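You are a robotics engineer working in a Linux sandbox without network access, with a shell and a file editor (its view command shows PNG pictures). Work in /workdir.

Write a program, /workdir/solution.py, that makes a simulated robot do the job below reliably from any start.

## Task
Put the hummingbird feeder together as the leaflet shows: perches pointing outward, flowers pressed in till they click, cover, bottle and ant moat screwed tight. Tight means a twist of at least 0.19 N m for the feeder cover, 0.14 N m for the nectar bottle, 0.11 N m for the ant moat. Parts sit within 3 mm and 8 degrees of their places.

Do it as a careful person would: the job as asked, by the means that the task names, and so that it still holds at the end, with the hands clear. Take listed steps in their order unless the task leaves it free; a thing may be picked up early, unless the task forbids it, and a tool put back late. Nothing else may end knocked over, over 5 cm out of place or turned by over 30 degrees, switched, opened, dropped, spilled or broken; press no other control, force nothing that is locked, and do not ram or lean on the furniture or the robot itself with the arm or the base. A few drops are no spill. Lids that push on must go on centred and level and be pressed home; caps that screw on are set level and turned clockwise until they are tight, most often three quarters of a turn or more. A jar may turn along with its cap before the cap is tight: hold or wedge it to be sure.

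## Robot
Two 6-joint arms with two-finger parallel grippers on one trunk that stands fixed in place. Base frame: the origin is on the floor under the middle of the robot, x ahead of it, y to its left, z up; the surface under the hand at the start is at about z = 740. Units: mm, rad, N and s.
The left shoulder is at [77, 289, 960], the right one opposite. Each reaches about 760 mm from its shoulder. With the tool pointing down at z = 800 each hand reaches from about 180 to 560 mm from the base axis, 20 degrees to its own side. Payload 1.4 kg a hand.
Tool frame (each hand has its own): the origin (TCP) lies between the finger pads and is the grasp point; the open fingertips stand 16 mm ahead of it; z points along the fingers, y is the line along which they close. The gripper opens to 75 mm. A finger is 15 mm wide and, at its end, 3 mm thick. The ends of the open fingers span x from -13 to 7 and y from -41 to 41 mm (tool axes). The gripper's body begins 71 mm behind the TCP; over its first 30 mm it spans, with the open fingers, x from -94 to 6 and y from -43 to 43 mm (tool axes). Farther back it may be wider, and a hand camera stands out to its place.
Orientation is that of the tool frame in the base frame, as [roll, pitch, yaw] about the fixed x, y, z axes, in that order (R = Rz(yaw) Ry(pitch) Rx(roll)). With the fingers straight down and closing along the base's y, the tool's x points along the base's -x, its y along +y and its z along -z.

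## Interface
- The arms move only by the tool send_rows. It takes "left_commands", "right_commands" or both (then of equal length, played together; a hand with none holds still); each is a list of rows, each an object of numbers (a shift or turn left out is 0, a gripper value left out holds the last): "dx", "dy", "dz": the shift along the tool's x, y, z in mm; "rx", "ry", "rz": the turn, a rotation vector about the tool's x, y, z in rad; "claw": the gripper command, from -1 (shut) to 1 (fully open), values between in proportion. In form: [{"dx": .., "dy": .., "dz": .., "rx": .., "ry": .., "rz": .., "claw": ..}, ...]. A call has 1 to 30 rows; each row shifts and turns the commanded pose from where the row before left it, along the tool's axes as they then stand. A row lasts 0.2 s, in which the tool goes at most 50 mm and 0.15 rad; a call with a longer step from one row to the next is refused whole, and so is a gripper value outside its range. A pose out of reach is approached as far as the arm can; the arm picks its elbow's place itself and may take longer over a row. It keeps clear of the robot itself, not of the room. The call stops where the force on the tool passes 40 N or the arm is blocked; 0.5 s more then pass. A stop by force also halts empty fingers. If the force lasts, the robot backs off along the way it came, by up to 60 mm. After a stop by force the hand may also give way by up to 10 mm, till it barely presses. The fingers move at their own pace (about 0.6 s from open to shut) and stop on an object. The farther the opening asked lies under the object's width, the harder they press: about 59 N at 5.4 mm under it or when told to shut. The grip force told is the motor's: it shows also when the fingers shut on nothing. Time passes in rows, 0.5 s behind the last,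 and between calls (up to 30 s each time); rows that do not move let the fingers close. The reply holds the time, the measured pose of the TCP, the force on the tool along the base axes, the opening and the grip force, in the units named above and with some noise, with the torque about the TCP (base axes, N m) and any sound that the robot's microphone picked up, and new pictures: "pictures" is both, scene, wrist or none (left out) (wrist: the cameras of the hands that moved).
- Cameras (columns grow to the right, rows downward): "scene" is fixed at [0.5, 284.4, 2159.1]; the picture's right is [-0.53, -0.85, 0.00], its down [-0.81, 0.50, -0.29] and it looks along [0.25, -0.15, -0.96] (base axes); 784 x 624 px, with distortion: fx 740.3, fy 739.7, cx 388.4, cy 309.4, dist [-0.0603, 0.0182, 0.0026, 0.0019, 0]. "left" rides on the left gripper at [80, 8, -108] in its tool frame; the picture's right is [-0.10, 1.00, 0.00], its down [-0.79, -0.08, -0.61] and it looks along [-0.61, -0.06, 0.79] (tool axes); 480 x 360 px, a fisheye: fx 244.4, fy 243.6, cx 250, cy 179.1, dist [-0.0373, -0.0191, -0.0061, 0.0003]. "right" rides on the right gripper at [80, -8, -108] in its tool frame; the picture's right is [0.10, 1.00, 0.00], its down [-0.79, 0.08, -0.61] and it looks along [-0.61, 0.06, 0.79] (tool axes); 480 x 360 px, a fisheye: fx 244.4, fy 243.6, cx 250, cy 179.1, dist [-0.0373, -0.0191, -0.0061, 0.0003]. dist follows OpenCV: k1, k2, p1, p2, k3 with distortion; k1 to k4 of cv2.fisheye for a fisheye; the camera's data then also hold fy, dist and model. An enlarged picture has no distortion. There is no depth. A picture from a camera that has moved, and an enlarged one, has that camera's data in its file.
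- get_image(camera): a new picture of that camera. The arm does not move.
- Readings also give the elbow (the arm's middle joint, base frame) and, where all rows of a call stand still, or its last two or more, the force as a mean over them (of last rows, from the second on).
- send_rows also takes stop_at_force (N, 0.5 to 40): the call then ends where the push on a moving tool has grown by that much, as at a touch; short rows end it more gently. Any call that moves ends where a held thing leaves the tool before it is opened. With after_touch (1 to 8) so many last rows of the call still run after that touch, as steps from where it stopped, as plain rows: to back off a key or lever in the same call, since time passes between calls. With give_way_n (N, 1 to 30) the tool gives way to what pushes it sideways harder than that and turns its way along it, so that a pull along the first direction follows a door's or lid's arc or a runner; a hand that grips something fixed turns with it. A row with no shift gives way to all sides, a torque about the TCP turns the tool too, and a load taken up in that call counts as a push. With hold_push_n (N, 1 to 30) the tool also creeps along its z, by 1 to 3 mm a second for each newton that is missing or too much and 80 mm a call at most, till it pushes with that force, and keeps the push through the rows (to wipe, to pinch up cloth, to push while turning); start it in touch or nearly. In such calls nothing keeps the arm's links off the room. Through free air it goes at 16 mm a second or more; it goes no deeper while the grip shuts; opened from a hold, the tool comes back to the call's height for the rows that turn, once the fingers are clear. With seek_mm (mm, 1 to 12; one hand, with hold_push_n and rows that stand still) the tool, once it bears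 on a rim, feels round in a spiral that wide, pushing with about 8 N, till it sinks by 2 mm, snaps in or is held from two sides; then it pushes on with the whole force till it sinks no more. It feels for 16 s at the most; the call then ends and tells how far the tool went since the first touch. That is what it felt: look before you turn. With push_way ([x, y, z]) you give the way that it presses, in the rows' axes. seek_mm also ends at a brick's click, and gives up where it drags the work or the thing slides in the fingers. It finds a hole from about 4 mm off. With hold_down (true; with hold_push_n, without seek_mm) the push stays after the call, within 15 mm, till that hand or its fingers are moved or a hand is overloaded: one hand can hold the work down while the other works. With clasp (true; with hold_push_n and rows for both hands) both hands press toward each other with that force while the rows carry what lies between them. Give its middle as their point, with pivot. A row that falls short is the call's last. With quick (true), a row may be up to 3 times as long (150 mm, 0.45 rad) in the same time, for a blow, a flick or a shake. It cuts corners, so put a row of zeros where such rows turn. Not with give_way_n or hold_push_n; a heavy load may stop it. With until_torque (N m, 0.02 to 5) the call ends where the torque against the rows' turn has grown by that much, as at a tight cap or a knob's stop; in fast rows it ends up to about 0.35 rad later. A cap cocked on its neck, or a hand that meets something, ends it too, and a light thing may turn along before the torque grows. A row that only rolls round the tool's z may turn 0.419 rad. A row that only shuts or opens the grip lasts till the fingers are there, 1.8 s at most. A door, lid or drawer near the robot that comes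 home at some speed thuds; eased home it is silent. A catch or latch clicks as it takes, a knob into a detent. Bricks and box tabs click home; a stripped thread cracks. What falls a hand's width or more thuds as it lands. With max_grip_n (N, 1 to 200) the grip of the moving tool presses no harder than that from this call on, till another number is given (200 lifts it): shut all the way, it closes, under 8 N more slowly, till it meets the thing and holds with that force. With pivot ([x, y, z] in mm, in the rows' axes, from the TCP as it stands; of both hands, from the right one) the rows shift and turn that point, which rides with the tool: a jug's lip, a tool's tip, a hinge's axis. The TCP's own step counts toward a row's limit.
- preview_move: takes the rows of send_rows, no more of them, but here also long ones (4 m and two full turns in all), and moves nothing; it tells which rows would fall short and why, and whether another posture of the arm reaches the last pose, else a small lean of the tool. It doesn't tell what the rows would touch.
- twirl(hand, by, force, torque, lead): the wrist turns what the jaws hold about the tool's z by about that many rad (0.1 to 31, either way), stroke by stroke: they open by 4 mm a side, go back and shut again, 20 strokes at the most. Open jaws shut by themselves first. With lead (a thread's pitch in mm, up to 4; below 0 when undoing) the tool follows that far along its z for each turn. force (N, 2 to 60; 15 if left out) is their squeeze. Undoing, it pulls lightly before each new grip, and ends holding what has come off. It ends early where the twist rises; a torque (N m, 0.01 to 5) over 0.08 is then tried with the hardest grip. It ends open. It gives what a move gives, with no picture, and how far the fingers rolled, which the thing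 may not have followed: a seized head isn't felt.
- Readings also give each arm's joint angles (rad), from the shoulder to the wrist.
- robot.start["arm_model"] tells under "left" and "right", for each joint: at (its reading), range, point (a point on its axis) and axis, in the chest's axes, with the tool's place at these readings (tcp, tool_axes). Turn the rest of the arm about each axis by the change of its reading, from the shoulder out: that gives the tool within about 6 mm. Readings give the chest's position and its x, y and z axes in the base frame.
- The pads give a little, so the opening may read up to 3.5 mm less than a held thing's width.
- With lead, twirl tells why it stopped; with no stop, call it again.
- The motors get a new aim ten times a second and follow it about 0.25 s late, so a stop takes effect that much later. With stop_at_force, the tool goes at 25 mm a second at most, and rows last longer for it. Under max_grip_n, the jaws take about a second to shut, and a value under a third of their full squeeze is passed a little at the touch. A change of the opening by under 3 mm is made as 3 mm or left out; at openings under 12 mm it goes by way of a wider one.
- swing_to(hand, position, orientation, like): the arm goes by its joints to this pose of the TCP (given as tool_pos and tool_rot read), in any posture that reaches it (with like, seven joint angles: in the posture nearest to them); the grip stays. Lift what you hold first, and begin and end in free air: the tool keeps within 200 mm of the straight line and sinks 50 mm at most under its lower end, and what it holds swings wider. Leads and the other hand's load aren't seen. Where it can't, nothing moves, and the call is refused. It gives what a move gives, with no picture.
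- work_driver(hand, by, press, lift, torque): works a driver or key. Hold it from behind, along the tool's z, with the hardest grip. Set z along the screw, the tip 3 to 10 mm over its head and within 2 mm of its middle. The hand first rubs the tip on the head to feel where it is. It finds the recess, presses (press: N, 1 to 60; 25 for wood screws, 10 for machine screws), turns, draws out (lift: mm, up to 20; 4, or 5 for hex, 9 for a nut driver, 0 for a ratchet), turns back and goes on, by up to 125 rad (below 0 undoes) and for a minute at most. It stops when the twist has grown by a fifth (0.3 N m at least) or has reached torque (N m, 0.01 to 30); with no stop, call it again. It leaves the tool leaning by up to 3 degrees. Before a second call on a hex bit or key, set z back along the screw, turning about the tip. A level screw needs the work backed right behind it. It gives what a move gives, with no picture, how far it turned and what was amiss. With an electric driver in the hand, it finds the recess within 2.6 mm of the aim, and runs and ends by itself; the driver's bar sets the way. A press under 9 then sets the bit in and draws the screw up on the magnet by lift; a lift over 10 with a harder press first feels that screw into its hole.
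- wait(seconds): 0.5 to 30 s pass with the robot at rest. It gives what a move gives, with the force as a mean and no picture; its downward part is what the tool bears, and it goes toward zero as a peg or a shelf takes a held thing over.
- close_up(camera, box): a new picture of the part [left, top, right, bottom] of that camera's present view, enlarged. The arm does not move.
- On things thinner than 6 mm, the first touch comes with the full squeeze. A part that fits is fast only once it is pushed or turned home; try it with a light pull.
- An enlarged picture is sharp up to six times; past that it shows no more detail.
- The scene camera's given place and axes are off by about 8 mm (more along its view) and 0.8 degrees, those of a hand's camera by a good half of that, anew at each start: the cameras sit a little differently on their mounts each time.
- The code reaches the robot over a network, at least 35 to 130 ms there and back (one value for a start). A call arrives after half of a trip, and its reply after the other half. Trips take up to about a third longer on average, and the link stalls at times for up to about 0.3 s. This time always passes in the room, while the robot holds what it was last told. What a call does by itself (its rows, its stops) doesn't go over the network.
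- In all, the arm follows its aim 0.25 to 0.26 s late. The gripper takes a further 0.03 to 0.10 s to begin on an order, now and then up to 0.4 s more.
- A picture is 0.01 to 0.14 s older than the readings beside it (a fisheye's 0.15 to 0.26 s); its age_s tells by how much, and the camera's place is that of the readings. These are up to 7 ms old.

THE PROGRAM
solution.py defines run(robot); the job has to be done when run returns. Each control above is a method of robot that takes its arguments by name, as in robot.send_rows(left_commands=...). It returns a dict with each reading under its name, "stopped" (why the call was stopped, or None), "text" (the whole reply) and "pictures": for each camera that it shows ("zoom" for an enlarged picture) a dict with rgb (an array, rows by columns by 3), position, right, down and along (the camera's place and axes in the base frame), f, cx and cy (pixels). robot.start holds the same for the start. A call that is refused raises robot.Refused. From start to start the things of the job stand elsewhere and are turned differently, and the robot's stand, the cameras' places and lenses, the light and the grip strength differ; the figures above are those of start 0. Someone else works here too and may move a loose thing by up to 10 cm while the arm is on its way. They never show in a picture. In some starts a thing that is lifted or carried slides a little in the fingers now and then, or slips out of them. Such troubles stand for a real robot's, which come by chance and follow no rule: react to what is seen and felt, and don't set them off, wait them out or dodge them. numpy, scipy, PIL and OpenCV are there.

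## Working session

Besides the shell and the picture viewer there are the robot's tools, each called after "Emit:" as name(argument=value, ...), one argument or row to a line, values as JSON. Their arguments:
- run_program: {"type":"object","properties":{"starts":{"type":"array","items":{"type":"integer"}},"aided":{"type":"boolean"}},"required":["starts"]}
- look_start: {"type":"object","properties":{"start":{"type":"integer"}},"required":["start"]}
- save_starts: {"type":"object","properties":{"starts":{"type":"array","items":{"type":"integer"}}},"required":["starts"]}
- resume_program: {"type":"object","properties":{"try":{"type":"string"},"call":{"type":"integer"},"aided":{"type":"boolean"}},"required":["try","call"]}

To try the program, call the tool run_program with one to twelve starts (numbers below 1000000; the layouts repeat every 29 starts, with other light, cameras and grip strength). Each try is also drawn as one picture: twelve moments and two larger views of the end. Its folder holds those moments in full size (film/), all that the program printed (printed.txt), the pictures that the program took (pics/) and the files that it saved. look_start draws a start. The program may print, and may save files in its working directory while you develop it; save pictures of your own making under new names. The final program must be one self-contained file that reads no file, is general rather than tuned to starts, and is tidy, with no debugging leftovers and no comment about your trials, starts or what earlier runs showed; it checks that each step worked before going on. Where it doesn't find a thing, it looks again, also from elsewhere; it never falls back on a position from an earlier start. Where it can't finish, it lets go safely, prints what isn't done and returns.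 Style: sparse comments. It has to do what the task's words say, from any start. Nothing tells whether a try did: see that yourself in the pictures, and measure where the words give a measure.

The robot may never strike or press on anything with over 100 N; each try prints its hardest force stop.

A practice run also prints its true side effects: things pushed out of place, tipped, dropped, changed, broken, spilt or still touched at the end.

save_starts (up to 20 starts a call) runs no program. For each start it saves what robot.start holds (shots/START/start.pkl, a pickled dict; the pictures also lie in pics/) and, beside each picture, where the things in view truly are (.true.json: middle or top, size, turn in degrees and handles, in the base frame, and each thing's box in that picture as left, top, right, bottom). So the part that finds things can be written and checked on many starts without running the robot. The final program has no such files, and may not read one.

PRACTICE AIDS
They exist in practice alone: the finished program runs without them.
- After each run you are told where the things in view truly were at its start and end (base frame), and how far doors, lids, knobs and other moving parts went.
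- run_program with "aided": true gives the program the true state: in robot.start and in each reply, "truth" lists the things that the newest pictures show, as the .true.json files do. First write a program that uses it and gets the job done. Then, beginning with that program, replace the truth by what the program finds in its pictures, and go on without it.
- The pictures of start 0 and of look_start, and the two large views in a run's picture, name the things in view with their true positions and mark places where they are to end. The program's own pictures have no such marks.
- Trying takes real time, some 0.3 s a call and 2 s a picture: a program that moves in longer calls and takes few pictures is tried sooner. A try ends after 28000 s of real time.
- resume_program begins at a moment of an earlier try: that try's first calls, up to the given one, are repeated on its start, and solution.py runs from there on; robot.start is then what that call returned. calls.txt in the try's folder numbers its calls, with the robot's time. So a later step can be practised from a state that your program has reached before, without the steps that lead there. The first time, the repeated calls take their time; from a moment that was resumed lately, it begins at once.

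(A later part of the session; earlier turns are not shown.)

```bash
cd /workdir/dev; cat src/f_room.py
```

```text
# ---------------------------------------------------------------- the room

def turns(tilts, step, spins=(0,), top=360):
    return [turn(Z, yaw) @ turn(Y, lean) @ turn(Z, spin) for lean in tilts
            for yaw in (np.arange(0, top, step) if lean % 180 else [0]) for spin in spins]


FLAT = (BASIN, COVER, BOARD, BLOCK)
PERCH_REST = 27.0
LIKELY = {BASIN: turns([0], 0, range(0, 72, 6)), COVER: turns([0], 0, range(0, 72, 12)),
          BOARD: turns([0], 0, range(0, 180, 6)), BLOCK: turns([0], 0, range(0, 180, 9)),
          PERCH: [turn(Z, yaw) @ turn(Y, pitch) @ turn(X, roll) for yaw in range(0, 360, 10)
                  for pitch, roll in ((PERCH_REST, 0), (0, 0), (-16, 73), (-16, -73), (5, 180))],
          FLOWER: turns((0, 22, 45, 68, 90, 124, 150, 180), 20, (0, 24, 48)),
          BOTTLE: turns((0, 90), 5), MOAT: turns((0, 80, 100), 12, range(0, 180, 45))}
USUAL_TILT = {BASIN: 0, COVER: 0, BOARD: 0, BLOCK: 0, PERCH: PERCH_REST, FLOWER: 0, BOTTLE: 90, MOAT: 90}
ANY_WAY = turns(range(0, 181, 20), 20, range(0, 360, 24))
AREAS = {BASIN: (3000, 24000), COVER: (3000, 20000), BOARD: (7000, 48000), BLOCK: (2000, 14000),
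         PERCH: (110, 1500), FLOWER: (110, 1200), MOAT: (450, 3600), BOTTLE: (150, 9000)}
SLIDES = [(x, 0, z, 0, pitch, 0) for x, z in ((0, 0), (4, 0), (-4, 0), (0, 4), (0, -4)) for pitch in (-12, 0, 12)]
CHEST = Convex(box((0, 171), (-425, 425), (700, 880)))


class Room:
    """What is known of the things on the table, and how to look at them and move among them."""

    def __init__(self, robot):
        self.robot, self.estimate = robot, Estimate()
        self.arms = [Arm(robot, side, self.estimate) for side in SIDE]
        data = robot.start['pictures']['scene']
        self.scene = Camera(self.estimate, 'scene', data, None, given_pose(data), variance(6, 6, 12, 0.7, 0.7, 0.7))
        shapes = [BASIN, COVER, BOARD, BLOCK, BOTTLE, MOAT] + [PERCH] * 5 + [FLOWER] * 5
        self.things = [Thing(self.estimate, shape) for shape in shapes]
        self.footprints = []
        self.basin, self.cover, self.board, self.block, self.bottle, self.moat = self.things[:6]

    def known(self, *without):
        return [thing for thing in self.things if thing.known and self.root(thing).known and thing not in without]

    def holder(self, thing):
        return next((arm for arm in self.arms if arm.load is thing), None)

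    def other(self, arm):
        return self.arms[arm is self.arms[0]]

    # Pictures

    def snap(self, camera, box=None):
        if box is None:
            data = self.robot.get_image(camera=camera.name)['pictures'][camera.name]
        else:
            data = self.robot.close_up(camera=camera.name, box=box)['pictures']['zoom']
        return Picture(data, camera, camera.balance)

    def zoom(self, camera, points, margin):
        """An enlarged picture that shows these points with a margin around them."""
        lens, seen = camera.lens, moved(inverse(camera.pose()), points)
        pixels, rim_width = lens.pixels(seen), (30 * lens.fisheye, 0)
        low, high = np.clip([pixels.min(0), pixels.max(0)], 0, lens.size)
        side = np.clip((high - low).max() + 2 * margin * lens.focal[0] / norm(seen).mean(), lens.size[0] / 7, 300)
        corner = np.clip((low + high - side) / 2, rim_width, lens.size - rim_width - side)
        return self.snap(camera, [int(v) for v in (*corner, *(corner + side))])

    def around(self, camera, *without):
        view = inverse(camera.pose())
        return ([(thing.shape, view @ thing.pose()) for thing in self.known(*without)]
                + [(gripper(arm.opening), view @ arm.pose()) for arm in self.arms])

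    def find_fingers(self, arm):
        """Finds where the camera truly sits on its hand, from the open fingers in its picture."""
        shape = Shape('fingers', 'black', fingers(arm.opening, ((0, 3), (2, 4)), 0))
        roots = Shape('roots', 'black', fingers(arm.opening + 1, ((3, 5), (4, 7))))
        picture = self.zoom(arm.camera, moved(arm.pose(), shape.corners[shape.corners[:, 2] > -15]), 22)
        poses = [inverse(MOUNT[arm.side]) @ shift(x, y, z) for x in (-5, 5) for y in (-5, 5) for z in (-5, 5)]
        spread = variance(6, 6, 6, 0.2, 0.2, 0.2)
        best = max((Match(shape, picture, pose, spread, [(roots, pose)], 30) for pose in poses),
                   key=lambda match: match.merit)
        best = Match(shape, picture, frame(poses[0][:3, :3], best.pose[:3, 3]), spread, [(roots, best.pose)], 8)
        print('fingers', arm.side, round(best.score, 2), best.merit, untwist(inverse(best.pose) @ inverse(MOUNT[arm.side])))  # DEV
        if best.score > 0.7:
            arm.camera.local = inverse(best.pose)
        return best.score > 0.7

    def doubt(self, thing, slack):
        """Covariance for a thing that may have been pushed by about slack."""
        if thing.shape in FLAT and thing.parent is None:
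            return variance(slack, slack, 0, 0, 0, slack)
        return variance(slack, slack, slack, 2 * slack, 2 * slack, 2 * slack)

    def root(self, thing):
        return self.root(thing.parent) if isinstance(thing.parent, Thing) else thing

    def parts(self, thing):
        return [part for part in self.things if part is not thing and self.root(part) is thing]

    def accept(self, camera, thing, match):
        for slack in (0, 2, 10):
            self.estimate.loosen(self.root(thing), self.doubt(self.root(thing), slack))
            news, surprise = self.estimate.weigh(camera, thing, match)
            if surprise < 35:
                break
        self.last = surprise, slack, match.score, match.merit  # DEV
        self.estimate.update(*news)

    def track(self, picture, thing):
        """Refines a thing's pose from a picture: True if it shows about where expected, None if it may, else False."""
        pose, _, spread = self.estimate.expect(picture.camera, thing)
        spread = 4 * spread + variance(1, 1, 1, 1, 1, 1)
        scale = picture.focal[0] / norm(pose[:3, 3])
        reach = np.clip(scale * np.sqrt(np.trace(spread[:3, :3])), 6, 26)
        others = self.around(picture.camera, thing)
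        match = Match(thing.shape, picture, pose, spread, others, reach)
        if self.holder(thing) and match.score < 0.78:
            hand, wide = pose @ inverse(thing.local), variance(3, 3, 3, 6, 6, 6)
            slid = max((Match(thing.shape, picture, hand @ twist(slide) @ thing.local, wide, others, 26) for slide in SLIDES),
                       key=lambda match: match.merit)
            match = slid if slid.score > match.score + 0.1 and slid.merit > match.merit + 6 else match
        self.last = match.score, match.merit  # DEV
        if match.score < (0.55 if thing.parent else 0.65 if thing.shape.rings else 0.73) or match.hits < 22:
            return None if match.score > 0.42 or match.merit == -np.inf else False
        self.accept(picture.camera, thing, match)
        return True

    def recognise(self, picture, thing, place, ways=None):
        """The best match of a loose thing near a place, searched over the ways that it may lie."""
        shape, eye = thing.shape, picture.camera.pose()
        parts = [part for part in self.parts(thing) if part.fitted]
        whole = shape.carrying([(part.shape, inverse(thing.pose()) @ part.pose()) for part in parts])
        poses, others = [], self.around(picture.camera, thing, *parts)
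        for way in LIKELY[shape] if ways is None else ways:
            pose = shape.resting(way, place)
            rise = (moved(pose, shape.centre)[2] - place[2]) / (eye[2, 3] - place[2])
            poses.append(inverse(eye) @ shift(*(rise * (eye[:3, 3] - place))[:2]) @ pose)
        spread = variance(20, 20, 20, 2, 2, 10) if shape in FLAT else variance(20, 20, 20, 12, 12, 12)
        best = max(search(whole, picture, poses, spread, others),
                   key=lambda match: match.merit - 4 * (abs(tilt(eye @ match.pose) - USUAL_TILT[shape]) > 6))
        if (thing.known or parts) and best.score > 0.5:
            pose = shape.nearest(best.pose, inverse(eye) @ thing.pose())
            alike = pose @ shape.symmetries[:None if parts else 1]
            matches = [Match(whole, picture, pose, spread, others, 3) for pose in alike]
            best = max(matches, key=lambda match: match.merit + 8 * (match is matches[0]))
        foot = moved(eye @ best.pose, shape.corners)[:, 2].min() - TABLE
        doubt = 12 + 0.04 * norm(best.pose[:3, 3])
        self.last = best.score, best.merit, foot  # DEV
        if best.score > (0.65 if shape.rings else 0.75) and best.merit > 20 and -doubt < foot < doubt + 35 * (shape not in FLAT):
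            return best

    def adopt(self, camera, thing, match):
        """Takes a match as the thing's pose, afresh unless it agrees with what was known."""
        pose = camera.pose() @ match.pose
        afresh = not thing.known or self.estimate.weigh(camera, thing, match)[1] > 60
        if afresh:
            if thing.shape in FLAT:
                self.lay(thing, pose, 50, 30)
            else:
                thing.hang(None, pose, variance(50, 50, 50, 30, 30, 30))
            thing.known = True
        self.accept(camera, thing, match)
        if afresh and thing.shape not in FLAT:
            self.rest(thing, camera)

    def lay(self, thing, pose, slack, swing):
        thing.hang(None, shift(z=TABLE - pose[2, 3]) @ levelled(pose), variance(slack, slack, 0.2, 0.05, 0.05, swing))

    def turned(self, picture, thing):
        """Finds how a part has turned on its seat."""
        pose, others = inverse(picture.camera.pose()) @ thing.pose(), self.around(picture.camera, thing)
        best = max((Match(thing.shape, picture, pose @ turn(Z, angle), variance(1, 1, 2, 1, 1, 6), others, 14)
                    for angle in range(-36, 36, 8)), key=lambda match: match.merit)
        thing.local = thing.local @ turn(Z, untwist(inverse(pose) @ best.pose)[5])
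        self.track(picture, thing)

    def rest(self, thing, camera):
        """A loose thing lies on the table, unless it is seen against something that could bear it."""
        eye, place = camera.pose()[:3, 3], thing.middle()
        height = place[2] - thing.corners()[:, 2].min()
        places = eye + np.outer((TABLE + height + np.array([0, 25]) - eye[2]) / (place - eye)[2], place - eye)
        for other in self.known():
            corners = moved(inverse(other.pose()), places) * (1, 1, 0) + (0, 0, 5)
            if other.shape in FLAT and other.shape.pieces[0].distance(corners, 20) < 10:
                return self.estimate.ground(thing, TABLE + 10, 8)
        self.estimate.ground(thing, TABLE, 0.7)

    def spots(self, picture, thing):
        """Places where a wide picture has the thing's colour and nothing known accounts for it."""
        shape, eye = thing.shape, picture.camera.pose()
        taken = np.zeros(picture.size[::-1], np.uint8)
        for other, pose in self.around(picture.camera, thing):
            if other.colour == shape.colour:
                picture.paint(other.pieces, pose, taken)
        mask = picture.colour('ring' if shape.rings else shape.colour)[1].astype(np.uint8)
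        mask &= 1 - cv2.dilate(taken, np.ones((9, 9)))
        if shape.rings:
            _, labels, stats, _ = cv2.connectedComponentsWithStats(mask)
            mask &= stats[labels, 2:4].max(-1) >= 12
            span = 45 * picture.focal[0] / (eye[2, 3] - TABLE)
            mask = cv2.morphologyEx(mask, cv2.MORPH_CLOSE, np.ones((int(span) | 1,) * 2))
        _, _, stats, centres = cv2.connectedComponentsWithStats(mask)
        places = []
        for area, centre in zip(stats[1:, cv2.CC_STAT_AREA], centres[1:]):
            ray = eye[:3, :3] @ picture.ray(centre) if area > 12 else np.zeros(3)
            if ray[2] < -0.4:
                run = (TABLE + min(shape.centre[2], 28) + 4 - eye[2, 3]) / ray[2]
                if AREAS[shape][0] < area * (run / picture.focal[0]) ** 2 < AREAS[shape][1]:
                    places.append(eye[:3, 3] + run * ray)
        return places

    def reach_of(self, place):
        return min(norm(place[:2] - arm.shoulder[:2, 3]) for arm in self.arms)

    def discover(self, wide, things, wanted, limit=3):
        """Looks closely where a wide picture may show things; wanted rates places, and those below 1 are tried."""
        failed = []
        for thing in things:
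            places = [place for place in self.spots(wide, thing) if wanted(place) < 1 and place[0] > 170
                      and not any(shape is thing.shape and norm(place - spot) < 8 for shape, spot in failed)]
            for place in sorted(places, key=wanted)[:limit]:
                picture = self.zoom(wide.camera, place[None], thing.shape.radius * 1.25 + 12)
                match = self.recognise(picture, thing, place)
                if not match and wide.camera.arm and thing.shape in (PERCH, FLOWER, MOAT):
                    match = self.recognise(picture, thing, place, ANY_WAY)
                print('   discover', wide.camera.name, thing.shape.name, place.round(), np.round(self.last, 2), bool(match))  # DEV
                if match:
                    self.adopt(wide.camera, thing, match)
                    break
                failed.append((thing.shape, place))

    def scan(self, things, wanted):
        """Searches the view of the scene camera; the pale bottle shows only in enlarged tiles."""
        self.discover(self.snap(self.scene), [thing for thing in things if thing is not self.bottle], wanted)
        tiles = np.array([(x, y, TABLE + 40) for x in (370, 620) for y in (-500, -250, 0, 250, 500)], float)
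        for place in sorted(tiles, key=lambda place: norm(place - (520, -250, TABLE))):
            if self.bottle in things and not self.bottle.known:
                self.discover(self.zoom(self.scene, place[None], 175), [self.bottle], wanted)

    def look(self, arm, thing, points=None, margin=6):
        """Takes a close picture of a thing, or of points near it, and refines its pose."""
        spread = self.estimate.expect(arm.camera, thing)[2]
        margin += min(50, 2 * np.sqrt(np.trace(spread[:3, :3])))
        picture = self.zoom(arm.camera, thing.corners() if points is None else points, margin)
        seen = self.track(picture, thing)
        if thing is self.basin and self.cover.fitted:
            seen = self.track(picture, self.cover) or seen
        if not seen and thing.parent is None:
            match = self.recognise(picture, thing, thing.middle())
            if match:
                self.adopt(arm.camera, thing, match)
                seen = True
        print('   look', self.robot.n, arm.side, thing.shape.name, seen, np.round(self.last, 2), thing.middle().round(1), tilt(thing.pose()).round(1))  # DEV
        return seen

    # Room to move

    def ground(self):
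        """Axes and bounds of the rectangle around all places where things were found: that much is table."""
        yaw = np.degrees(np.arctan2(*self.board.pose()[1::-1, 0])) if self.board.known else 0
        axes = turn(Z, 45 - (yaw + 45) % 90)[:2, :2]
        points = np.vstack(self.footprints)[:, :2] @ axes.T
        return axes, points.min(0), points.max(0)

    def obstacles(self, arm, *without, parked=False):
        """Points on all that the arm may meet, balls that fill the other arm, and the x where the leaflet may stand."""
        other = self.other(arm)
        pose = self.home(other) if parked else other.pose()
        things = [moved(thing.pose(), thing.shape.surface) for thing in self.known(arm.load, *without)]
        back = max([620] + [points[:, 0].max() for points in self.footprints])
        return np.vstack(things + [moved(pose, gripper(other.opening).surface)]), other.body(other.solve(pose)[0]), back

    def clearance(self, arm, pose, opening, obstacles, load=None, limit=25.0):
        """The least distance from the hand at a pose, and from a load (shape, pose in the hand), to anything."""
        points, balls, back = obstacles
        hand = gripper(opening)
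        corners, body = moved(pose, hand.corners), arm.body(arm.solve(pose)[0])
        least = min(CHEST.distance(moved(pose, hand.surface), limit), corners[:, 2].min() - TABLE, body[:, 2].min() - 45 - TABLE,
                    (back + 35 + 0.2 * (corners[:, 2] - TABLE) - corners[:, 0]).min(),
                    norm(balls[:, None] - body).min() - 100, norm(balls[:, None] - corners).min() - 60)
        high = points[points[:, 2] > body[-12:, 2].min() - 45 - limit]
        least = min(least, norm(high[:, None] - body[-12:]).min(initial=np.inf) - 45)
        for shape, place in [(hand, pose)] + ([(load[0], pose @ load[1])] if load else []):
            near = moved(inverse(place), points[norm(points - moved(place, shape.centre)) < shape.radius + limit])
            least = min([least] + [piece.distance(near, limit) for piece in shape.pieces])
        return least

    def route(self, arm, goal, opening):
        """Tool poses from here to a goal: the lowest of some arches that stays clear."""
        obstacles, start = self.obstacles(arm), arm.pose()
        load = (arm.load.shape, arm.load.local) if arm.load else None
        width = max(opening, arm.opening)

        def room(pose):
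            foot = moved(pose @ load[1], load[0].corners)[:, 2].min() - TABLE if load else np.inf
            return min(foot, self.clearance(arm, pose, width, obstacles, load))

        def raised(pose, height):
            inward = unit(arm.shoulder[:2, 3] - pose[:2, 3])
            for pull in (0, 0.3, 0.7, 1.2):
                via = shift(*(pull * height * inward), height) @ pose
                if arm.solve(via)[1] > 2:
                    return via

        ends, best = (room(start), room(goal)), (-np.inf, None)
        low = min(start[2, 3], goal[2, 3])
        arches = [[raised(pose, max(0, low + height - pose[2, 3])) for pose in (start, goal)]
                  for height in (0, 25, 55, 90, 130, 180, 240, 300)]
        arches += [[arch[0], self.home(arm), arch[1]] for arch in arches[::2]]
        for vias in (arch for arch in arches if all(via is not None for via in arch)):
            path = self.sweep(arm, [start, *vias, goal], 22.0 if load else 32.0)
            spare = np.inf
            for pose in path:
                needed = min(16, *(0.6 * min(end, 15) - 1 + 0.2 * gap(pose, place)[0]
                                   for end, place in zip(ends, (start, goal))))
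                spare = min(spare, room(pose) - needed)
                if spare < min(0, best[0]):
                    break
            if spare >= 0:
                return path
            best = max(best, (spare, path), key=lambda pair: pair[0])
        if best[0] < -8:
            raise Setback('no clear way was found')
        return best[1]

    def sweep(self, arm, poses, pace):
        path = []
        for a, b in zip(poses, poses[1:]):
            first, last = arm.solve(a)[0], arm.solve(b)[0]
            fine = arm.true_pose(np.linspace(first, last, 11))
            steps = np.array([gap(c, d) for c, d in zip(fine, fine[1:])]).max(0) * 10
            count = int(np.ceil(max(steps[0] / pace, steps[1] / 6.5) - 0.01))
            path += list(arm.true_pose(np.linspace(first, last, count + 1)[1:]))
        return path or poses[-1:]

    def travel(self, arm, goal, opening=None):
        arm.go(self.route(arm, goal, arm.opening if opening is None else opening), opening)
        if gap(arm.pose(), goal)[0] > 8:
            arm.go(arm.straight(goal))

    def home(self, arm):
        return pointing_down((270, 470 * SIDE[arm.side], 985), 35 * SIDE[arm.side], 10)

    def viewpoints(self, arm, place, distances, floor=TABLE + 50):
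        """Tool poses that show a place in the free part of the camera's picture."""
        heading = np.degrees(np.arctan2(*(place[:2] - arm.shoulder[:2, 3])[::-1]))
        sight = turn(X, 18)[:3, 2]
        poses = []
        for distance, yaw, lean, roll in itertools.product(distances, (-60, -30, 0, 30, 60), (-15, 0, 15, 30), (-40, 0, 40)):
            pose = pointing_down((0, 0, 0), heading + yaw, lean, roll)
            poses.append(shift(*(place - moved(pose @ arm.camera.local, distance * sight))) @ pose)
        poses = np.array(poses)
        return poses[(arm.solve(poses)[1] > 8) & (poses[:, 2, 3] > floor) & (poses[:, 0, 3] > 190)]
```

```bash
cd /workdir/dev; cat src/e_arm.py src/g_plan.py
```

```text
# -------------------------------------------------------------------- arms

WOBBLE = variance(0.6, 0.6, 0.6, 0.12, 0.12, 0.12)
RUN_UP = np.array([0.95, 0.8, 0.9, 1.5, 1.0, 2.0])
ROW_KEYS = ('dx', 'dy', 'dz', 'rx', 'ry', 'rz')


class Arm:
    """One arm. Goals are true poses; the readings and commands are off from them."""

    def __init__(self, robot, side, estimate):
        self.robot, self.side, self.estimate = robot, side, estimate
        self.shoulder = shift(60, 300 * SIDE[side], 960)
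        self.base = Node(estimate, None, self.shoulder, variance(5, 4, 5, 0.4, 0.7, 0.3))
        self.joints = Joints(estimate, self.base)
        self.flange = Node(estimate, self.joints, np.eye(4), variance(1.5, 1, 1.5, 0.3, 0.3, 0.3))
        self.hand = Node(estimate, self.flange, np.eye(4), WOBBLE)
        data = robot.start['pictures'][side]
        self.camera = Camera(estimate, side, data, self.hand, MOUNT[side], np.zeros((6, 6)))
        self.camera.arm = self
        self.reading = self.load = self.hold = None
        self.sounds = ''
        self.take(robot.start)

    def take(self, reply):
        self.reply, self.opening = reply, reply[self.side + '_gripper_width']
        self.sounds += ''.join(line for line in reply['text'].splitlines() if line.startswith('heard'))
        rotation = Rotation.from_euler('xyz', reply[self.side + '_tool_rot']).as_matrix()
        reading = frame(rotation, reply[self.side + '_tool_pos'])
        if self.reading is not None:
            distance, angle = gap(self.reading, reading)
            keep = np.exp(-distance / 400 - angle / 60 - 0.15)
            self.hand.local = twist(untwist(self.hand.local) * keep)
            self.estimate.loosen(self.hand, WOBBLE * (1 - keep ** 2), keep)
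        self.reading = reading
        self.joints.note(joint_angles(inverse(self.shoulder) @ reading)[0])

    def pose(self):
        return self.hand.pose()

    def solve(self, poses):
        """True joint angles for true tool poses, and the degrees to spare at the tightest limit."""
        angles, stretch = joint_angles(inverse(self.base.local) @ poses @ inverse(self.flange.local @ self.hand.local))
        read = angles - self.joints.errors[:6]
        return angles, np.minimum(np.minimum(read - LOWEST, HIGHEST - read).min(-1), stretch * 0.8)

    def true_pose(self, angles):
        return self.base.local @ links(angles)[-1] @ self.flange.local @ self.hand.local

    def to_reading(self, pose):
        angles = self.solve(pose)[0]
        return self.shoulder @ links(angles - self.joints.error(angles - self.joints.error(angles)))[-1]

    def send(self, steps, opening=None, **options):
        rows = [dict(zip(ROW_KEYS, map(float, [*step[:3], *np.radians(step[3:])]))) for step in steps]
        if opening is not None:
            rows[0]['claw'] = float(np.clip(opening / 37.5 - 1, -1, 1))
        for first in range(0, len(rows), 30):
            self.take(self.robot.send_rows(**{self.side + '_commands': rows[first:first + 30]}, **options))
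            if self.reply['stopped']:
                return self.reply['stopped']
            if 'short by' in self.reply['text'] and not options:
                return 'out of reach'

    def follow(self, path, opening=None, rest=3, **options):
        self.joints.swing(self.solve(np.array([self.pose(), *path]))[0][:, 0])
        readings = [self.reading] + [self.to_reading(pose) for pose in path]
        steps = [untwist(inverse(a) @ b) for a, b in zip(readings, readings[1:])]
        return self.send(steps + [np.zeros(6)] * rest, opening, **options)

    def straight(self, goal, pace=15.0):
        start = self.pose()
        step = untwist(inverse(start) @ goal)
        count = int(max(norm(step[:3]) / pace, norm(step[3:]) / 5)) + 1
        return [start @ twist(step * (i + 1) / count) for i in range(count)]

    def line(self, goal, pace=15.0, **options):
        return self.follow(self.straight(goal, pace), **options)

    def go(self, path, opening=None, **options):
        stopped = self.follow(path, opening, **options)
        if stopped:
            raise Setback(f'the {self.side} arm was stopped: {stopped}')

    def approach(self, goal, start, within=0.8, tries=4, aim=None):
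        """Comes to a pose from start; aim looks and renews the goal.

        Friction leaves the same error after the same run-up, so another run makes up for it.
        """
        end = self.solve(goal)[0]
        lead = self.solve(start)[0] - end
        signs = np.array(list(itertools.product((-1, 1), repeat=6)))
        leads = np.where(abs(lead) < RUN_UP, np.where(abs(lead) < RUN_UP / 4, signs, np.sign(lead)) * RUN_UP, lead)
        lead = leads[norm(self.true_pose(end + leads)[:, :3, 3] - start[:3, 3]).argmin()]
        miss = np.zeros(6)
        for count in range(tries):
            end = self.solve(goal @ twist(miss * 0.35 * (count > 1)))[0]
            run = list(self.true_pose(end + np.outer([1, 1, 0.7, 0.4, 0.15, 0], lead)))
            self.go(self.straight(run[0]) + run[1:], rest=2)
            goal = aim() if aim else goal
            miss = untwist(inverse(goal) @ self.pose())
            if norm(goal[:3, :3] @ miss[:3] * (1, 1, 0.4)) < within * (1 + 0.15 * count) and norm(miss[3:]) < 1.5:
                return

    def down(self):
        """The way to command, in the tool's axes, that truly leads down."""
        way = (inverse(self.reading) @ self.to_reading(shift(z=-10) @ self.pose()))[:3, 3]
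        return [float(v) for v in unit(way)]

    def push(self, force, rows=6, **options):
        return self.send([np.zeros(6)] * rows, hold_push_n=force, push_way=self.down(), **options)

    def grip(self, opening, force=200):
        self.send([np.zeros(6)], opening, max_grip_n=force)

    def holds(self):
        return abs(self.opening - self.hold.width) < 4.5

    def body(self, angles=None):
        """Centres of 45 mm balls that fill the arm from the elbow to the wrist."""
        frames = self.joints.frames if angles is None else links(angles)
        spine = np.array([frames[1][:3, 3], frames[2][:3, 3], moved(frames[2], (-60, 0, 60)),
                          frames[3][:3, 3], frames[4][:3, 3]])
        return moved(self.base.local, np.linspace(spine[:-1], spine[1:], 6)[1:].reshape(-1, 3))
# ---------------------------------------------------------------- planning

class Grip:
    """A way to hold a shape: tool poses in its frame, one for each turn of it that makes no difference."""

    def __init__(self, poses, width, opening, cost, kind):
        self.poses, self.width, self.opening, self.cost, self.kind = poses, width, opening, cost, kind


def make_grips(shape, spins, *families):
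    """Families give kind, frames whose y is the closing line, width, opening, pitches, depths and cost."""
    grips = []
    for kind, bases, width, opening, pitches, depths, cost in families:
        for base, pitch in itertools.product(bases, pitches):
            for rank, depth in enumerate(depths):
                poses = spins @ base @ turn(Y, 180 - pitch) @ shift(x=1.5, z=-depth)
                if all(piece.distance(moved(inverse(pose), shape.surface), 5) > 0.3
                       for pose in poses[:3] for piece in gripper(width + 2.5).pieces):
                    grips.append(Grip(poses, width, opening, cost + 0.25 * rank, kind))
    return grips


def all_grips():
    round_spins, both = turn(Z, np.arange(0, 360, 20)), turn(Z, np.array([0, 180]))
    circle = range(-180, 180, 10)
    return {
        BASIN: make_grips(BASIN, BASIN.symmetries,
                          ('main', shift(77, 0, 9) @ both, 19.5, 40, range(-30, 51, 10), (10, 13), 0)),
        COVER: make_grips(COVER, round_spins, ('main', [shift(z=22)], 36, 56, range(-30, 51, 10), (9, 12), 0)),
        PERCH: make_grips(PERCH, np.eye(4)[None],
                          ('main', shift(2.5, 0, 7) @ both, 15.3, 31, circle, (11, 13.5), 0),
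                          ('rod', [shift(23, 0, 7.75) @ turn(X, roll) @ end for roll in range(0, 360, 15) for end in both],
                           5.3, 19, (-15, 0, 20, 40), (11,), 1.5)),
        FLOWER: make_grips(FLOWER, round_spins,
                           ('main', [shift(z=8.3)], 13.6, 29, circle, (11, 13.5), 0),
                           ('petals', [shift(z=1.2)], 26.5, 42, circle, (8, 11), 1.0)),
        BOTTLE: make_grips(BOTTLE, round_spins,
                           ('main', [shift(z=95)], 55.4, 75, range(-150, 151, 10), (3,), 0),
                           ('main', [shift(z=72), shift(z=120)], 55.4, 75, range(-150, 151, 10), (3,), 0.4),
                           ('neck', [shift(z=11)], 26, 46, range(-150, 151, 10), (8,), 3.0)),
        MOAT: make_grips(MOAT, round_spins, ('main', [shift(z=24.5)], 44.2, 64, circle, (6, 10), 0)),
    }


# Poses in which a part may be set down between two grips, with their cost.
RESTS = {BASIN: [(way, 0) for way in turns([0], 0, (0, 24, 48))], COVER: [(np.eye(4), 0)],
         PERCH: [(way, 0) for way in turns([PERCH_REST], 30)],
         FLOWER: [(np.eye(4), 0.3)] + [(way, 0) for way in turns([46, 124], 30)]
         + [(way, 1.0) for way in turns([60, 110], 30)],
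         BOTTLE: [(way, 0) for way in turns([90], 20)],
         MOAT: [(np.eye(4), 0)] + [(way, 0) for way in turns([90], 30)] + [(way, 1.0) for way in turns([12], 30)]}
REGRIP = 5.0
FEEDER_RADIUS = 122.0


class Planner:
    def __init__(self, room):
        self.room, self.grips, self.reserved = room, all_grips(), None
        self.tried, self.shunned = None, []

    def shun(self):
        """Steers later plans away from the tool pose that was tried last."""
        self.shunned += [self.tried] * bool(self.tried)
        self.tried = None

    def free_places(self, *without):
        """Grid points over the part of the table that things have stood on, with the free radius at each."""
        axes, low, high = self.room.ground()
        grid = np.stack(np.meshgrid(*(np.arange(a, b, 10) for a, b in zip(low, high))), -1).reshape(-1, 2)
        inside = np.minimum(grid - low, high - grid).min(1)
        points = np.vstack([moved(thing.pose(), thing.shape.surface) for thing in self.room.known(*without)])
        return grid @ axes, cKDTree(points[:, :2]).query(grid @ axes)[0], inside

    def spots(self, thing):
        places, free, inside = self.free_places(thing)
        size = norm(thing.shape.corners[:, :2] if thing.shape in FLAT else thing.shape.corners - thing.shape.centre).max()
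        if self.reserved is not None:
            free = np.minimum(free, norm(places - self.reserved) - FEEDER_RADIUS)
        usable = (free > size + 12) & (inside > min(size, 45))
        reach = [norm(places - arm.shoulder[:2, 3]) for arm in self.room.arms]
        base = 3 * np.clip(size + 55 - free, 0, None) + 0.1 * norm(places - thing.middle()[:2]) + np.where(usable, 0, np.inf)
        wishes = [np.maximum(*reach), norm(places - thing.middle()[:2])]
        wishes += [abs(radius - best) for radius in reach for best in (400, 470)]
        chosen = []
        for wish in wishes:
            cost = base + wish + sum(500 * (norm(places - spot) < 45) for spot in chosen)
            if np.isfinite(cost.min()):
                chosen.append(places[cost.argmin()])
        return chosen

    def rests(self, thing):
        return [(thing.shape.resting(way, spot), cost) for spot in self.spots(thing) for way, cost in RESTS[thing.shape]]

    def strain(self, arm, poses, opening):
        """How awkward tool poses are for an arm, as far as its joints and the table tell."""
        spare = arm.solve(poses)[1]
        corners = gripper(opening).hull
        lowest = (poses[..., 2, :3] @ corners.T).min(-1) + poses[..., 2, 3] - TABLE
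        lean = 180 - tilt(poses)
        cost = 9 / np.maximum(spare, 3) + (lean / 50) ** 2
        for other, tool in self.shunned:
            alike = (poses[..., :3, :3] * tool[:3, :3]).sum((-1, -2)) > 2.8
            cost += 2.5 * (alike & (norm(poses[..., :3, 3] - tool[:3, 3]) < 25) & (other is arm))
        return np.where((spare > 3) & (lowest > 1.5), cost, np.inf)

    def crowding(self, arm, tool, opening, obstacles):
        """The cost of what stands near a grip and its approach."""
        if min(arm.solve(shift(z=25) @ tool)[1], arm.solve(tool @ shift(z=-45))[1]) < 1.5:
            return np.inf
        spare = np.inf
        for back in (0, 20, 45):
            spare = min(spare, self.room.clearance(arm, tool @ shift(z=-back), opening, obstacles))
            if spare < 1.0:
                return np.inf
        return 2.0 / spare

    def plan(self, thing, goals):
        """The cheapest chain of moves (arm, grip, tool pose to take it, tool pose to leave it, goal or None)."""
        direct = self.chain(thing, [], goals)
        if direct[0] < 2 * REGRIP + 1.5:
            return direct[1]
        cost, moves = min(direct, self.chain(thing, self.rests(thing), goals), key=lambda result: result[0])
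        if not moves:
            raise Setback(f'no way was found to take the {thing.shape.name} to its place')
        return moves

    def chain(self, thing, rests, goals, ignored=()):
        holds = [(arm, grip) for arm in self.room.arms for grip in self.grips[thing.shape]]
        holder = self.room.holder(thing)
        if holder:
            used = holder.hold
            poses = used.poses @ inverse(used.poses[0]) @ inverse(thing.local)
            holds.append((holder, Grip(poses, used.width, used.opening, used.cost, used.kind)))
        places = np.array([thing.pose()] + [pose for pose, _ in rests] + [pose for pose, _ in goals])
        tolls = np.array([0] + [cost for _, cost in rests + goals])
        first_goal = len(places) - len(goals)
        costs = np.stack([self.strain(arm, places[:, None] @ grip.poses, grip.opening) + grip.cost / 2
                          for arm, grip in holds], 1)
        if holder:
            costs[0] = np.inf
            costs[0, -1] = 0
        obstacles = {arm: self.room.obstacles(arm, thing, *ignored, parked=True) for arm in self.room.arms}
        checked, best = set(), costs.min(2)
        for _ in range(1500):
            steps = self.shortest(best, tolls, first_goal, bool(holder))
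            if steps is None:
                break
            total, steps = steps
            visits = [(place, hold, costs[place, hold].argmin()) for start, hold, end in steps for place in (start, end)]
            fresh = [visit for visit in visits[bool(holder):] if visit not in checked]
            if not fresh:
                tools = [places[place] @ holds[hold][1].poses[spin] for place, hold, spin in visits]
                return total, [(*holds[hold], tools[2 * i], tools[2 * i + 1], end - first_goal if end >= first_goal else None)
                               for i, (_, hold, end) in enumerate(steps)]
            for place, hold, spin in fresh:
                arm, grip = holds[hold]
                checked.add((place, hold, spin))
                costs[place, hold, spin] += self.crowding(arm, places[place] @ grip.poses[spin], grip.opening, obstacles[arm])
                best[place, hold] = costs[place, hold].min()
        return np.inf, None

    @staticmethod
    def shortest(costs, tolls, first_goal, held):
        """Cheapest run of (place, hold, place) from place 0 to a goal."""
        reached, layers, result = np.r_[0, np.full(len(costs) - 1, np.inf)], [], None
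        for depth in range(4 if first_goal > 1 else 1):
            taking = reached[:first_goal, None] + costs[:first_goal]
            if held and depth:
                taking[:, -1] = np.inf
            leaving = taking.min(0) + costs
            reached = leaving.min(1) + tolls + REGRIP
            reached[0] = np.inf
            layers.append((taking.argmin(0), leaving.argmin(1)))
            end = first_goal + reached[first_goal:].argmin()
            if reached[end] < (result[0] if result else np.inf):
                result = reached[end], []
                for starts, holds in layers[::-1]:
                    result[1].insert(0, (starts[holds[end]], holds[end], end))
                    end = starts[holds[end]]
        return result
```

```bash
cd /workdir/dev; cat src/b_shapes.py; cat ck.py lg
```

```text
# ------------------------------------------------------------------ shapes

def lathe(profile, sides=32, centre=(0, 0)):
    angle = np.arange(sides) * 2 * np.pi / sides
    ring = np.c_[np.cos(angle), np.sin(angle)] * 2 / (1 + np.cos(np.pi / sides))
    return np.vstack([np.c_[centre + radius * ring, np.full(sides, z)] for radius, z in profile])


def box(xs, ys, zs):
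    return np.array(list(itertools.product(xs, ys, zs)), float)


def rod(start, end, radius, sides=12):
    along = np.subtract(end, start)
    axes = np.linalg.svd(along[None])[2][::-1].T
    axes[:, 2] = unit(along)
    return moved(frame(axes, start), lathe([(radius, 0), (radius, norm(along))], sides))


def fivefold(points):
    return [moved(turn(Z, angle), points) for angle in FIFTHS]


class Convex:
    def __init__(self, corners, colour=None):
        self.corners, self.colour = corners, colour
        self.low, self.high = corners.min(0), corners.max(0)
        self.centre, self.radius = (self.low + self.high) / 2, norm(self.high - self.low) / 2
        hull = ConvexHull(corners)
        self.faces, self.planes = corners[hull.simplices], np.unique(hull.equations.round(4), axis=0)

    def entry(self, eye, rays):
        """How many of their lengths the rays run before they enter."""
        slope = rays @ self.planes[:, :3].T
        run = -(self.planes[:, :3] @ eye + self.planes[:, 3]) / np.where(slope == 0, 1e-12, slope)
        near, far = np.where(slope < 0, run, -np.inf).max(1), np.where(slope < 0, np.inf, run).min(1)
        return np.where((0 < near) & (near < far), near, np.inf)

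    def distance(self, points, limit):
        near = points[((points > self.low - limit) & (points < self.high + limit)).all(1)]
        return (near @ self.planes[:, :3].T + self.planes[:, 3]).max(1).min(initial=limit)

    def surface(self, spacing):
        points = [self.corners]
        for face in self.faces:
            count = int(norm(face - np.roll(face, 1, 0)).max() / spacing * 1.5) + 1
            a, b = np.nonzero(np.tri(count + 1))
            points.append(np.c_[count - a, a - b, b] @ face / count)
        points = np.vstack(points)
        return points[np.unique((points / spacing).round(), axis=0, return_index=True)[1]]


class Shape:
    """Convex pieces, with the dark holes and red rings drawn on them."""

    def __init__(self, name, colour, pieces, holes=(), rings=(), pale=(), folds=1, spacing=3.0):
        self.name, self.colour, self.holes, self.rings = name, colour, list(holes), rings
        self.symmetries = turn(Z, np.arange(folds) * 360 / folds)
        self.pieces = [Convex(p, colour) for p in pieces] + [Convex(p, 'pale') for p in pale]
        self.corners = np.vstack([piece.corners for piece in self.pieces])
        self.centre = (self.corners.min(0) + self.corners.max(0)) / 2
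        self.radius = norm(self.corners - self.centre).max()
        self.hull = self.corners[ConvexHull(self.corners).vertices]
        self.spacing = spacing

    def surface(self):
        return np.vstack([piece.surface(self.spacing) for piece in self.pieces])

    def carrying(self, parts):
        """A copy that includes other shapes, given with their poses on this one."""
        whole = copy.copy(self)
        whole.pieces = self.pieces + [Convex(moved(pose, piece.corners), piece.colour)
                                      for shape, pose in parts for piece in shape.pieces]
        whole.holes = self.holes + [moved(pose, hole) for shape, pose in parts for hole in shape.holes]
        return whole

    def nearest(self, pose, other):
        """Of the poses that look just like pose, the one most like other."""
        alike = pose @ self.symmetries
        return alike[(alike[:, :3, :3] * other[:3, :3]).sum((1, 2)).argmax()]

    def resting(self, pose, place, floor=TABLE):
        """The shape, turned as pose, with its middle over place and its foot on the floor."""
        corners = self.corners @ pose[:3, :3].T
        middle = pose[:2, :3] @ self.centre
        return frame(pose[:3, :3], (*(place[:2] - middle), floor - corners[:, 2].min()))


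LUG_RADIUS, LUG_TOP = 74.3, 15.25
PORT_RADIUS, COVER_FACE, SOCKET_TOP = 43.5, 11.9, 29.2
PEG, STEM = 11.73, 8.2
MOAT_RING = [(7.75 * np.cos(a), 0, 56 + 7.75 * np.sin(a)) for a in np.arange(13) * np.pi / 6]

BASIN = Shape('basin', 'red',
              [lathe([(58.55, 0), (58.55, 27.4)], 48)] + fivefold(box((54, 87), (-9.75, 9.75), (0, LUG_TOP))),
              fivefold(box((LUG_RADIUS - 4.1, LUG_RADIUS + 4.1), (-5.06, 5.06), [LUG_TOP])), folds=5, spacing=4)
COVER = Shape('cover', 'red',
              [lathe([(64.2, 0), (64.2, 9.9), (62.2, COVER_FACE)], 48), lathe([(16.9, COVER_FACE), (16.9, SOCKET_TOP)])],
              fivefold(lathe([(4.1, COVER_FACE)], 16, (PORT_RADIUS, 0))) + [lathe([(13.3, SOCKET_TOP)], 24)],
              folds=5, spacing=4)
PERCH = Shape('perch', 'green',
              [box((-6.63, 11.78), (-7.65, 7.65), (0, 13.3)), box((-3.57, 3.57), (-4.59, 4.59), (-PEG, 0)),
               rod((11.78, 0, 7.75), (35.95, 0, 7.75), 2.68), rod((35.95, -17.4, 7.75), (35.95, 17.4, 7.75), 2.68)], spacing=2)
FLOWER = Shape('flower', 'yellow',
               [lathe([(6.82, 0), (6.82, 11.3), (5.55, 12.6)], 20), lathe([(3, -STEM), (3.6, 0.6 - STEM), (3.6, 0)], 16)]
               + fivefold(lathe([(6.3, 0), (6.3, 2.4)], 20, (7.68, 0))), [lathe([(1.55, 12.6)], 12)], folds=5, spacing=2)
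BOTTLE = Shape('bottle', 'red', [lathe([(2.55, 162.6), (2.55, 173.3)], 12), lathe([(12, 158.6), (11.5, 162.6)], 20)],
               rings=[(27.75, 67.2), (27.75, 95.4), (27.75, 123.4)], folds=72, spacing=5,
               pale=[lathe([(13, 0), (13, 23.8)]), lathe([(13, 23.8), (23.9, 30.7), (27, 38.6), (27.7, 48.3), (27.7, 145.5),
                                                          (24, 154.4), (16.9, 158.4), (10, 159)])])
MOAT = Shape('moat', 'red',
             [lathe([(13.8, 0), (13.8, 12)]), lathe([(20.8, 12), (22.1, 14.7), (22.1, 34.8)]), rod((0, 0, 34.8), (0, 0, 48.3), 2.2)]
             + [rod(a, b, 1.72, 6) for a, b in zip(MOAT_RING, MOAT_RING[1:])], folds=2)
BOARD = Shape('board', 'wood', [box((-134, 134), (-64.4, 64.4), (1, 19.3))], folds=2, spacing=5)
BLOCK = Shape('block', 'wood', [box((-49.3, 49.3), (-44.3, 44.3), (2, 29.5))], [lathe([(13.4, 29.5)], 24)], folds=2, spacing=5)

# Sections through a finger: z, front x, back x, outer y, inner y.
FINGER = ((16, 4.9, -6.8, 2.5, 0), (15, 5.9, -7.8, 2.7, 0), (-10, 5.4, -27.7, 7.5, 0.5), (-28, 6.3, -45.7, 14.2, 2.1),
          (-42, 6.1, -68, 20.5, 2), (-50, 7, -92, 24, 0), (-64, 7, -92, 24, 0))
MOUNT = {'left': frame(cv2.Rodrigues(np.array([-0.4955, -0.5472, 1.6019]))[0], (79.8, 8, -108.1)),
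         'right': frame(cv2.Rodrigues(np.array([-0.5334, -0.4834, 1.4164]))[0], (79.8, -8, -108.8))}


def fingers(opening, spans=((0, 3), (2, 4), (3, 5), (4, 7)), fullness=0.5):
    return [np.array([(x, side * (opening / 2 + y), z) for z, front, back, outer, inner in FINGER[first:last]
                      for x, y in ((front, inner), (back, inner), (front, outer),
                                   (front - 3 + fullness * (back - front), outer))])
            for side in (1, -1) for first, last in spans]


def gripper(opening):
    return gripper_shape(round(opening))


@functools.cache
def gripper_shape(opening):
    body = [box((-97, 12), (-46, 46), (-100, -59)), lathe([(38, -175), (38, -100)], 10, (-44, 0)),
            box((68, 100), (-22, 22), (-132, -101)), box((0, 75), (-14, 14), (-140, -108))]
    return Shape('gripper', 'black', fingers(opening) + body, spacing=20)
import pickle
def save(job,name=None):
    import lib
    class P(pickle.Pickler):
        def persistent_id(s,o):
            if o is job.robot: return 'robot'
            if o is job.planner.grips: return 'grips'
            if isinstance(o,lib.Shape): return o.name.upper()
    n=job.robot.n
    P(open(f'ck_{n}.pkl','wb')).dump(job); print('CHECKPOINT',n,name)
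def restore(robot,path):
    import lib
    class U(pickle.Unpickler):
        def persistent_load(s,k): return robot if k=='robot' else None if k=='planner' else lib.all_grips() if k=='grips' else getattr(lib,k)
    job=U(open(path,'rb')).load()
    if job.planner is None:
        job.planner=lib.Planner(job.room)
        for t in job.room.things: t.failures=0
        for arm in job.room.arms: arm.sounds=''
    if robot is not None: robot.n=int(path.split('_')[-1][:-4]); open('offset','w').write(str(robot.n))
    return job
#!/bin/bash
d=$(ls -d /workdir/runs/* | tail -1); [ -n "$1" ] && d=$(ls -d /workdir/runs/$1* | tail -1)
sed -e 's/np.int64//g; s/array//g; s/  */ /g' $d/log.txt | cut -c1-${2:-170}
```

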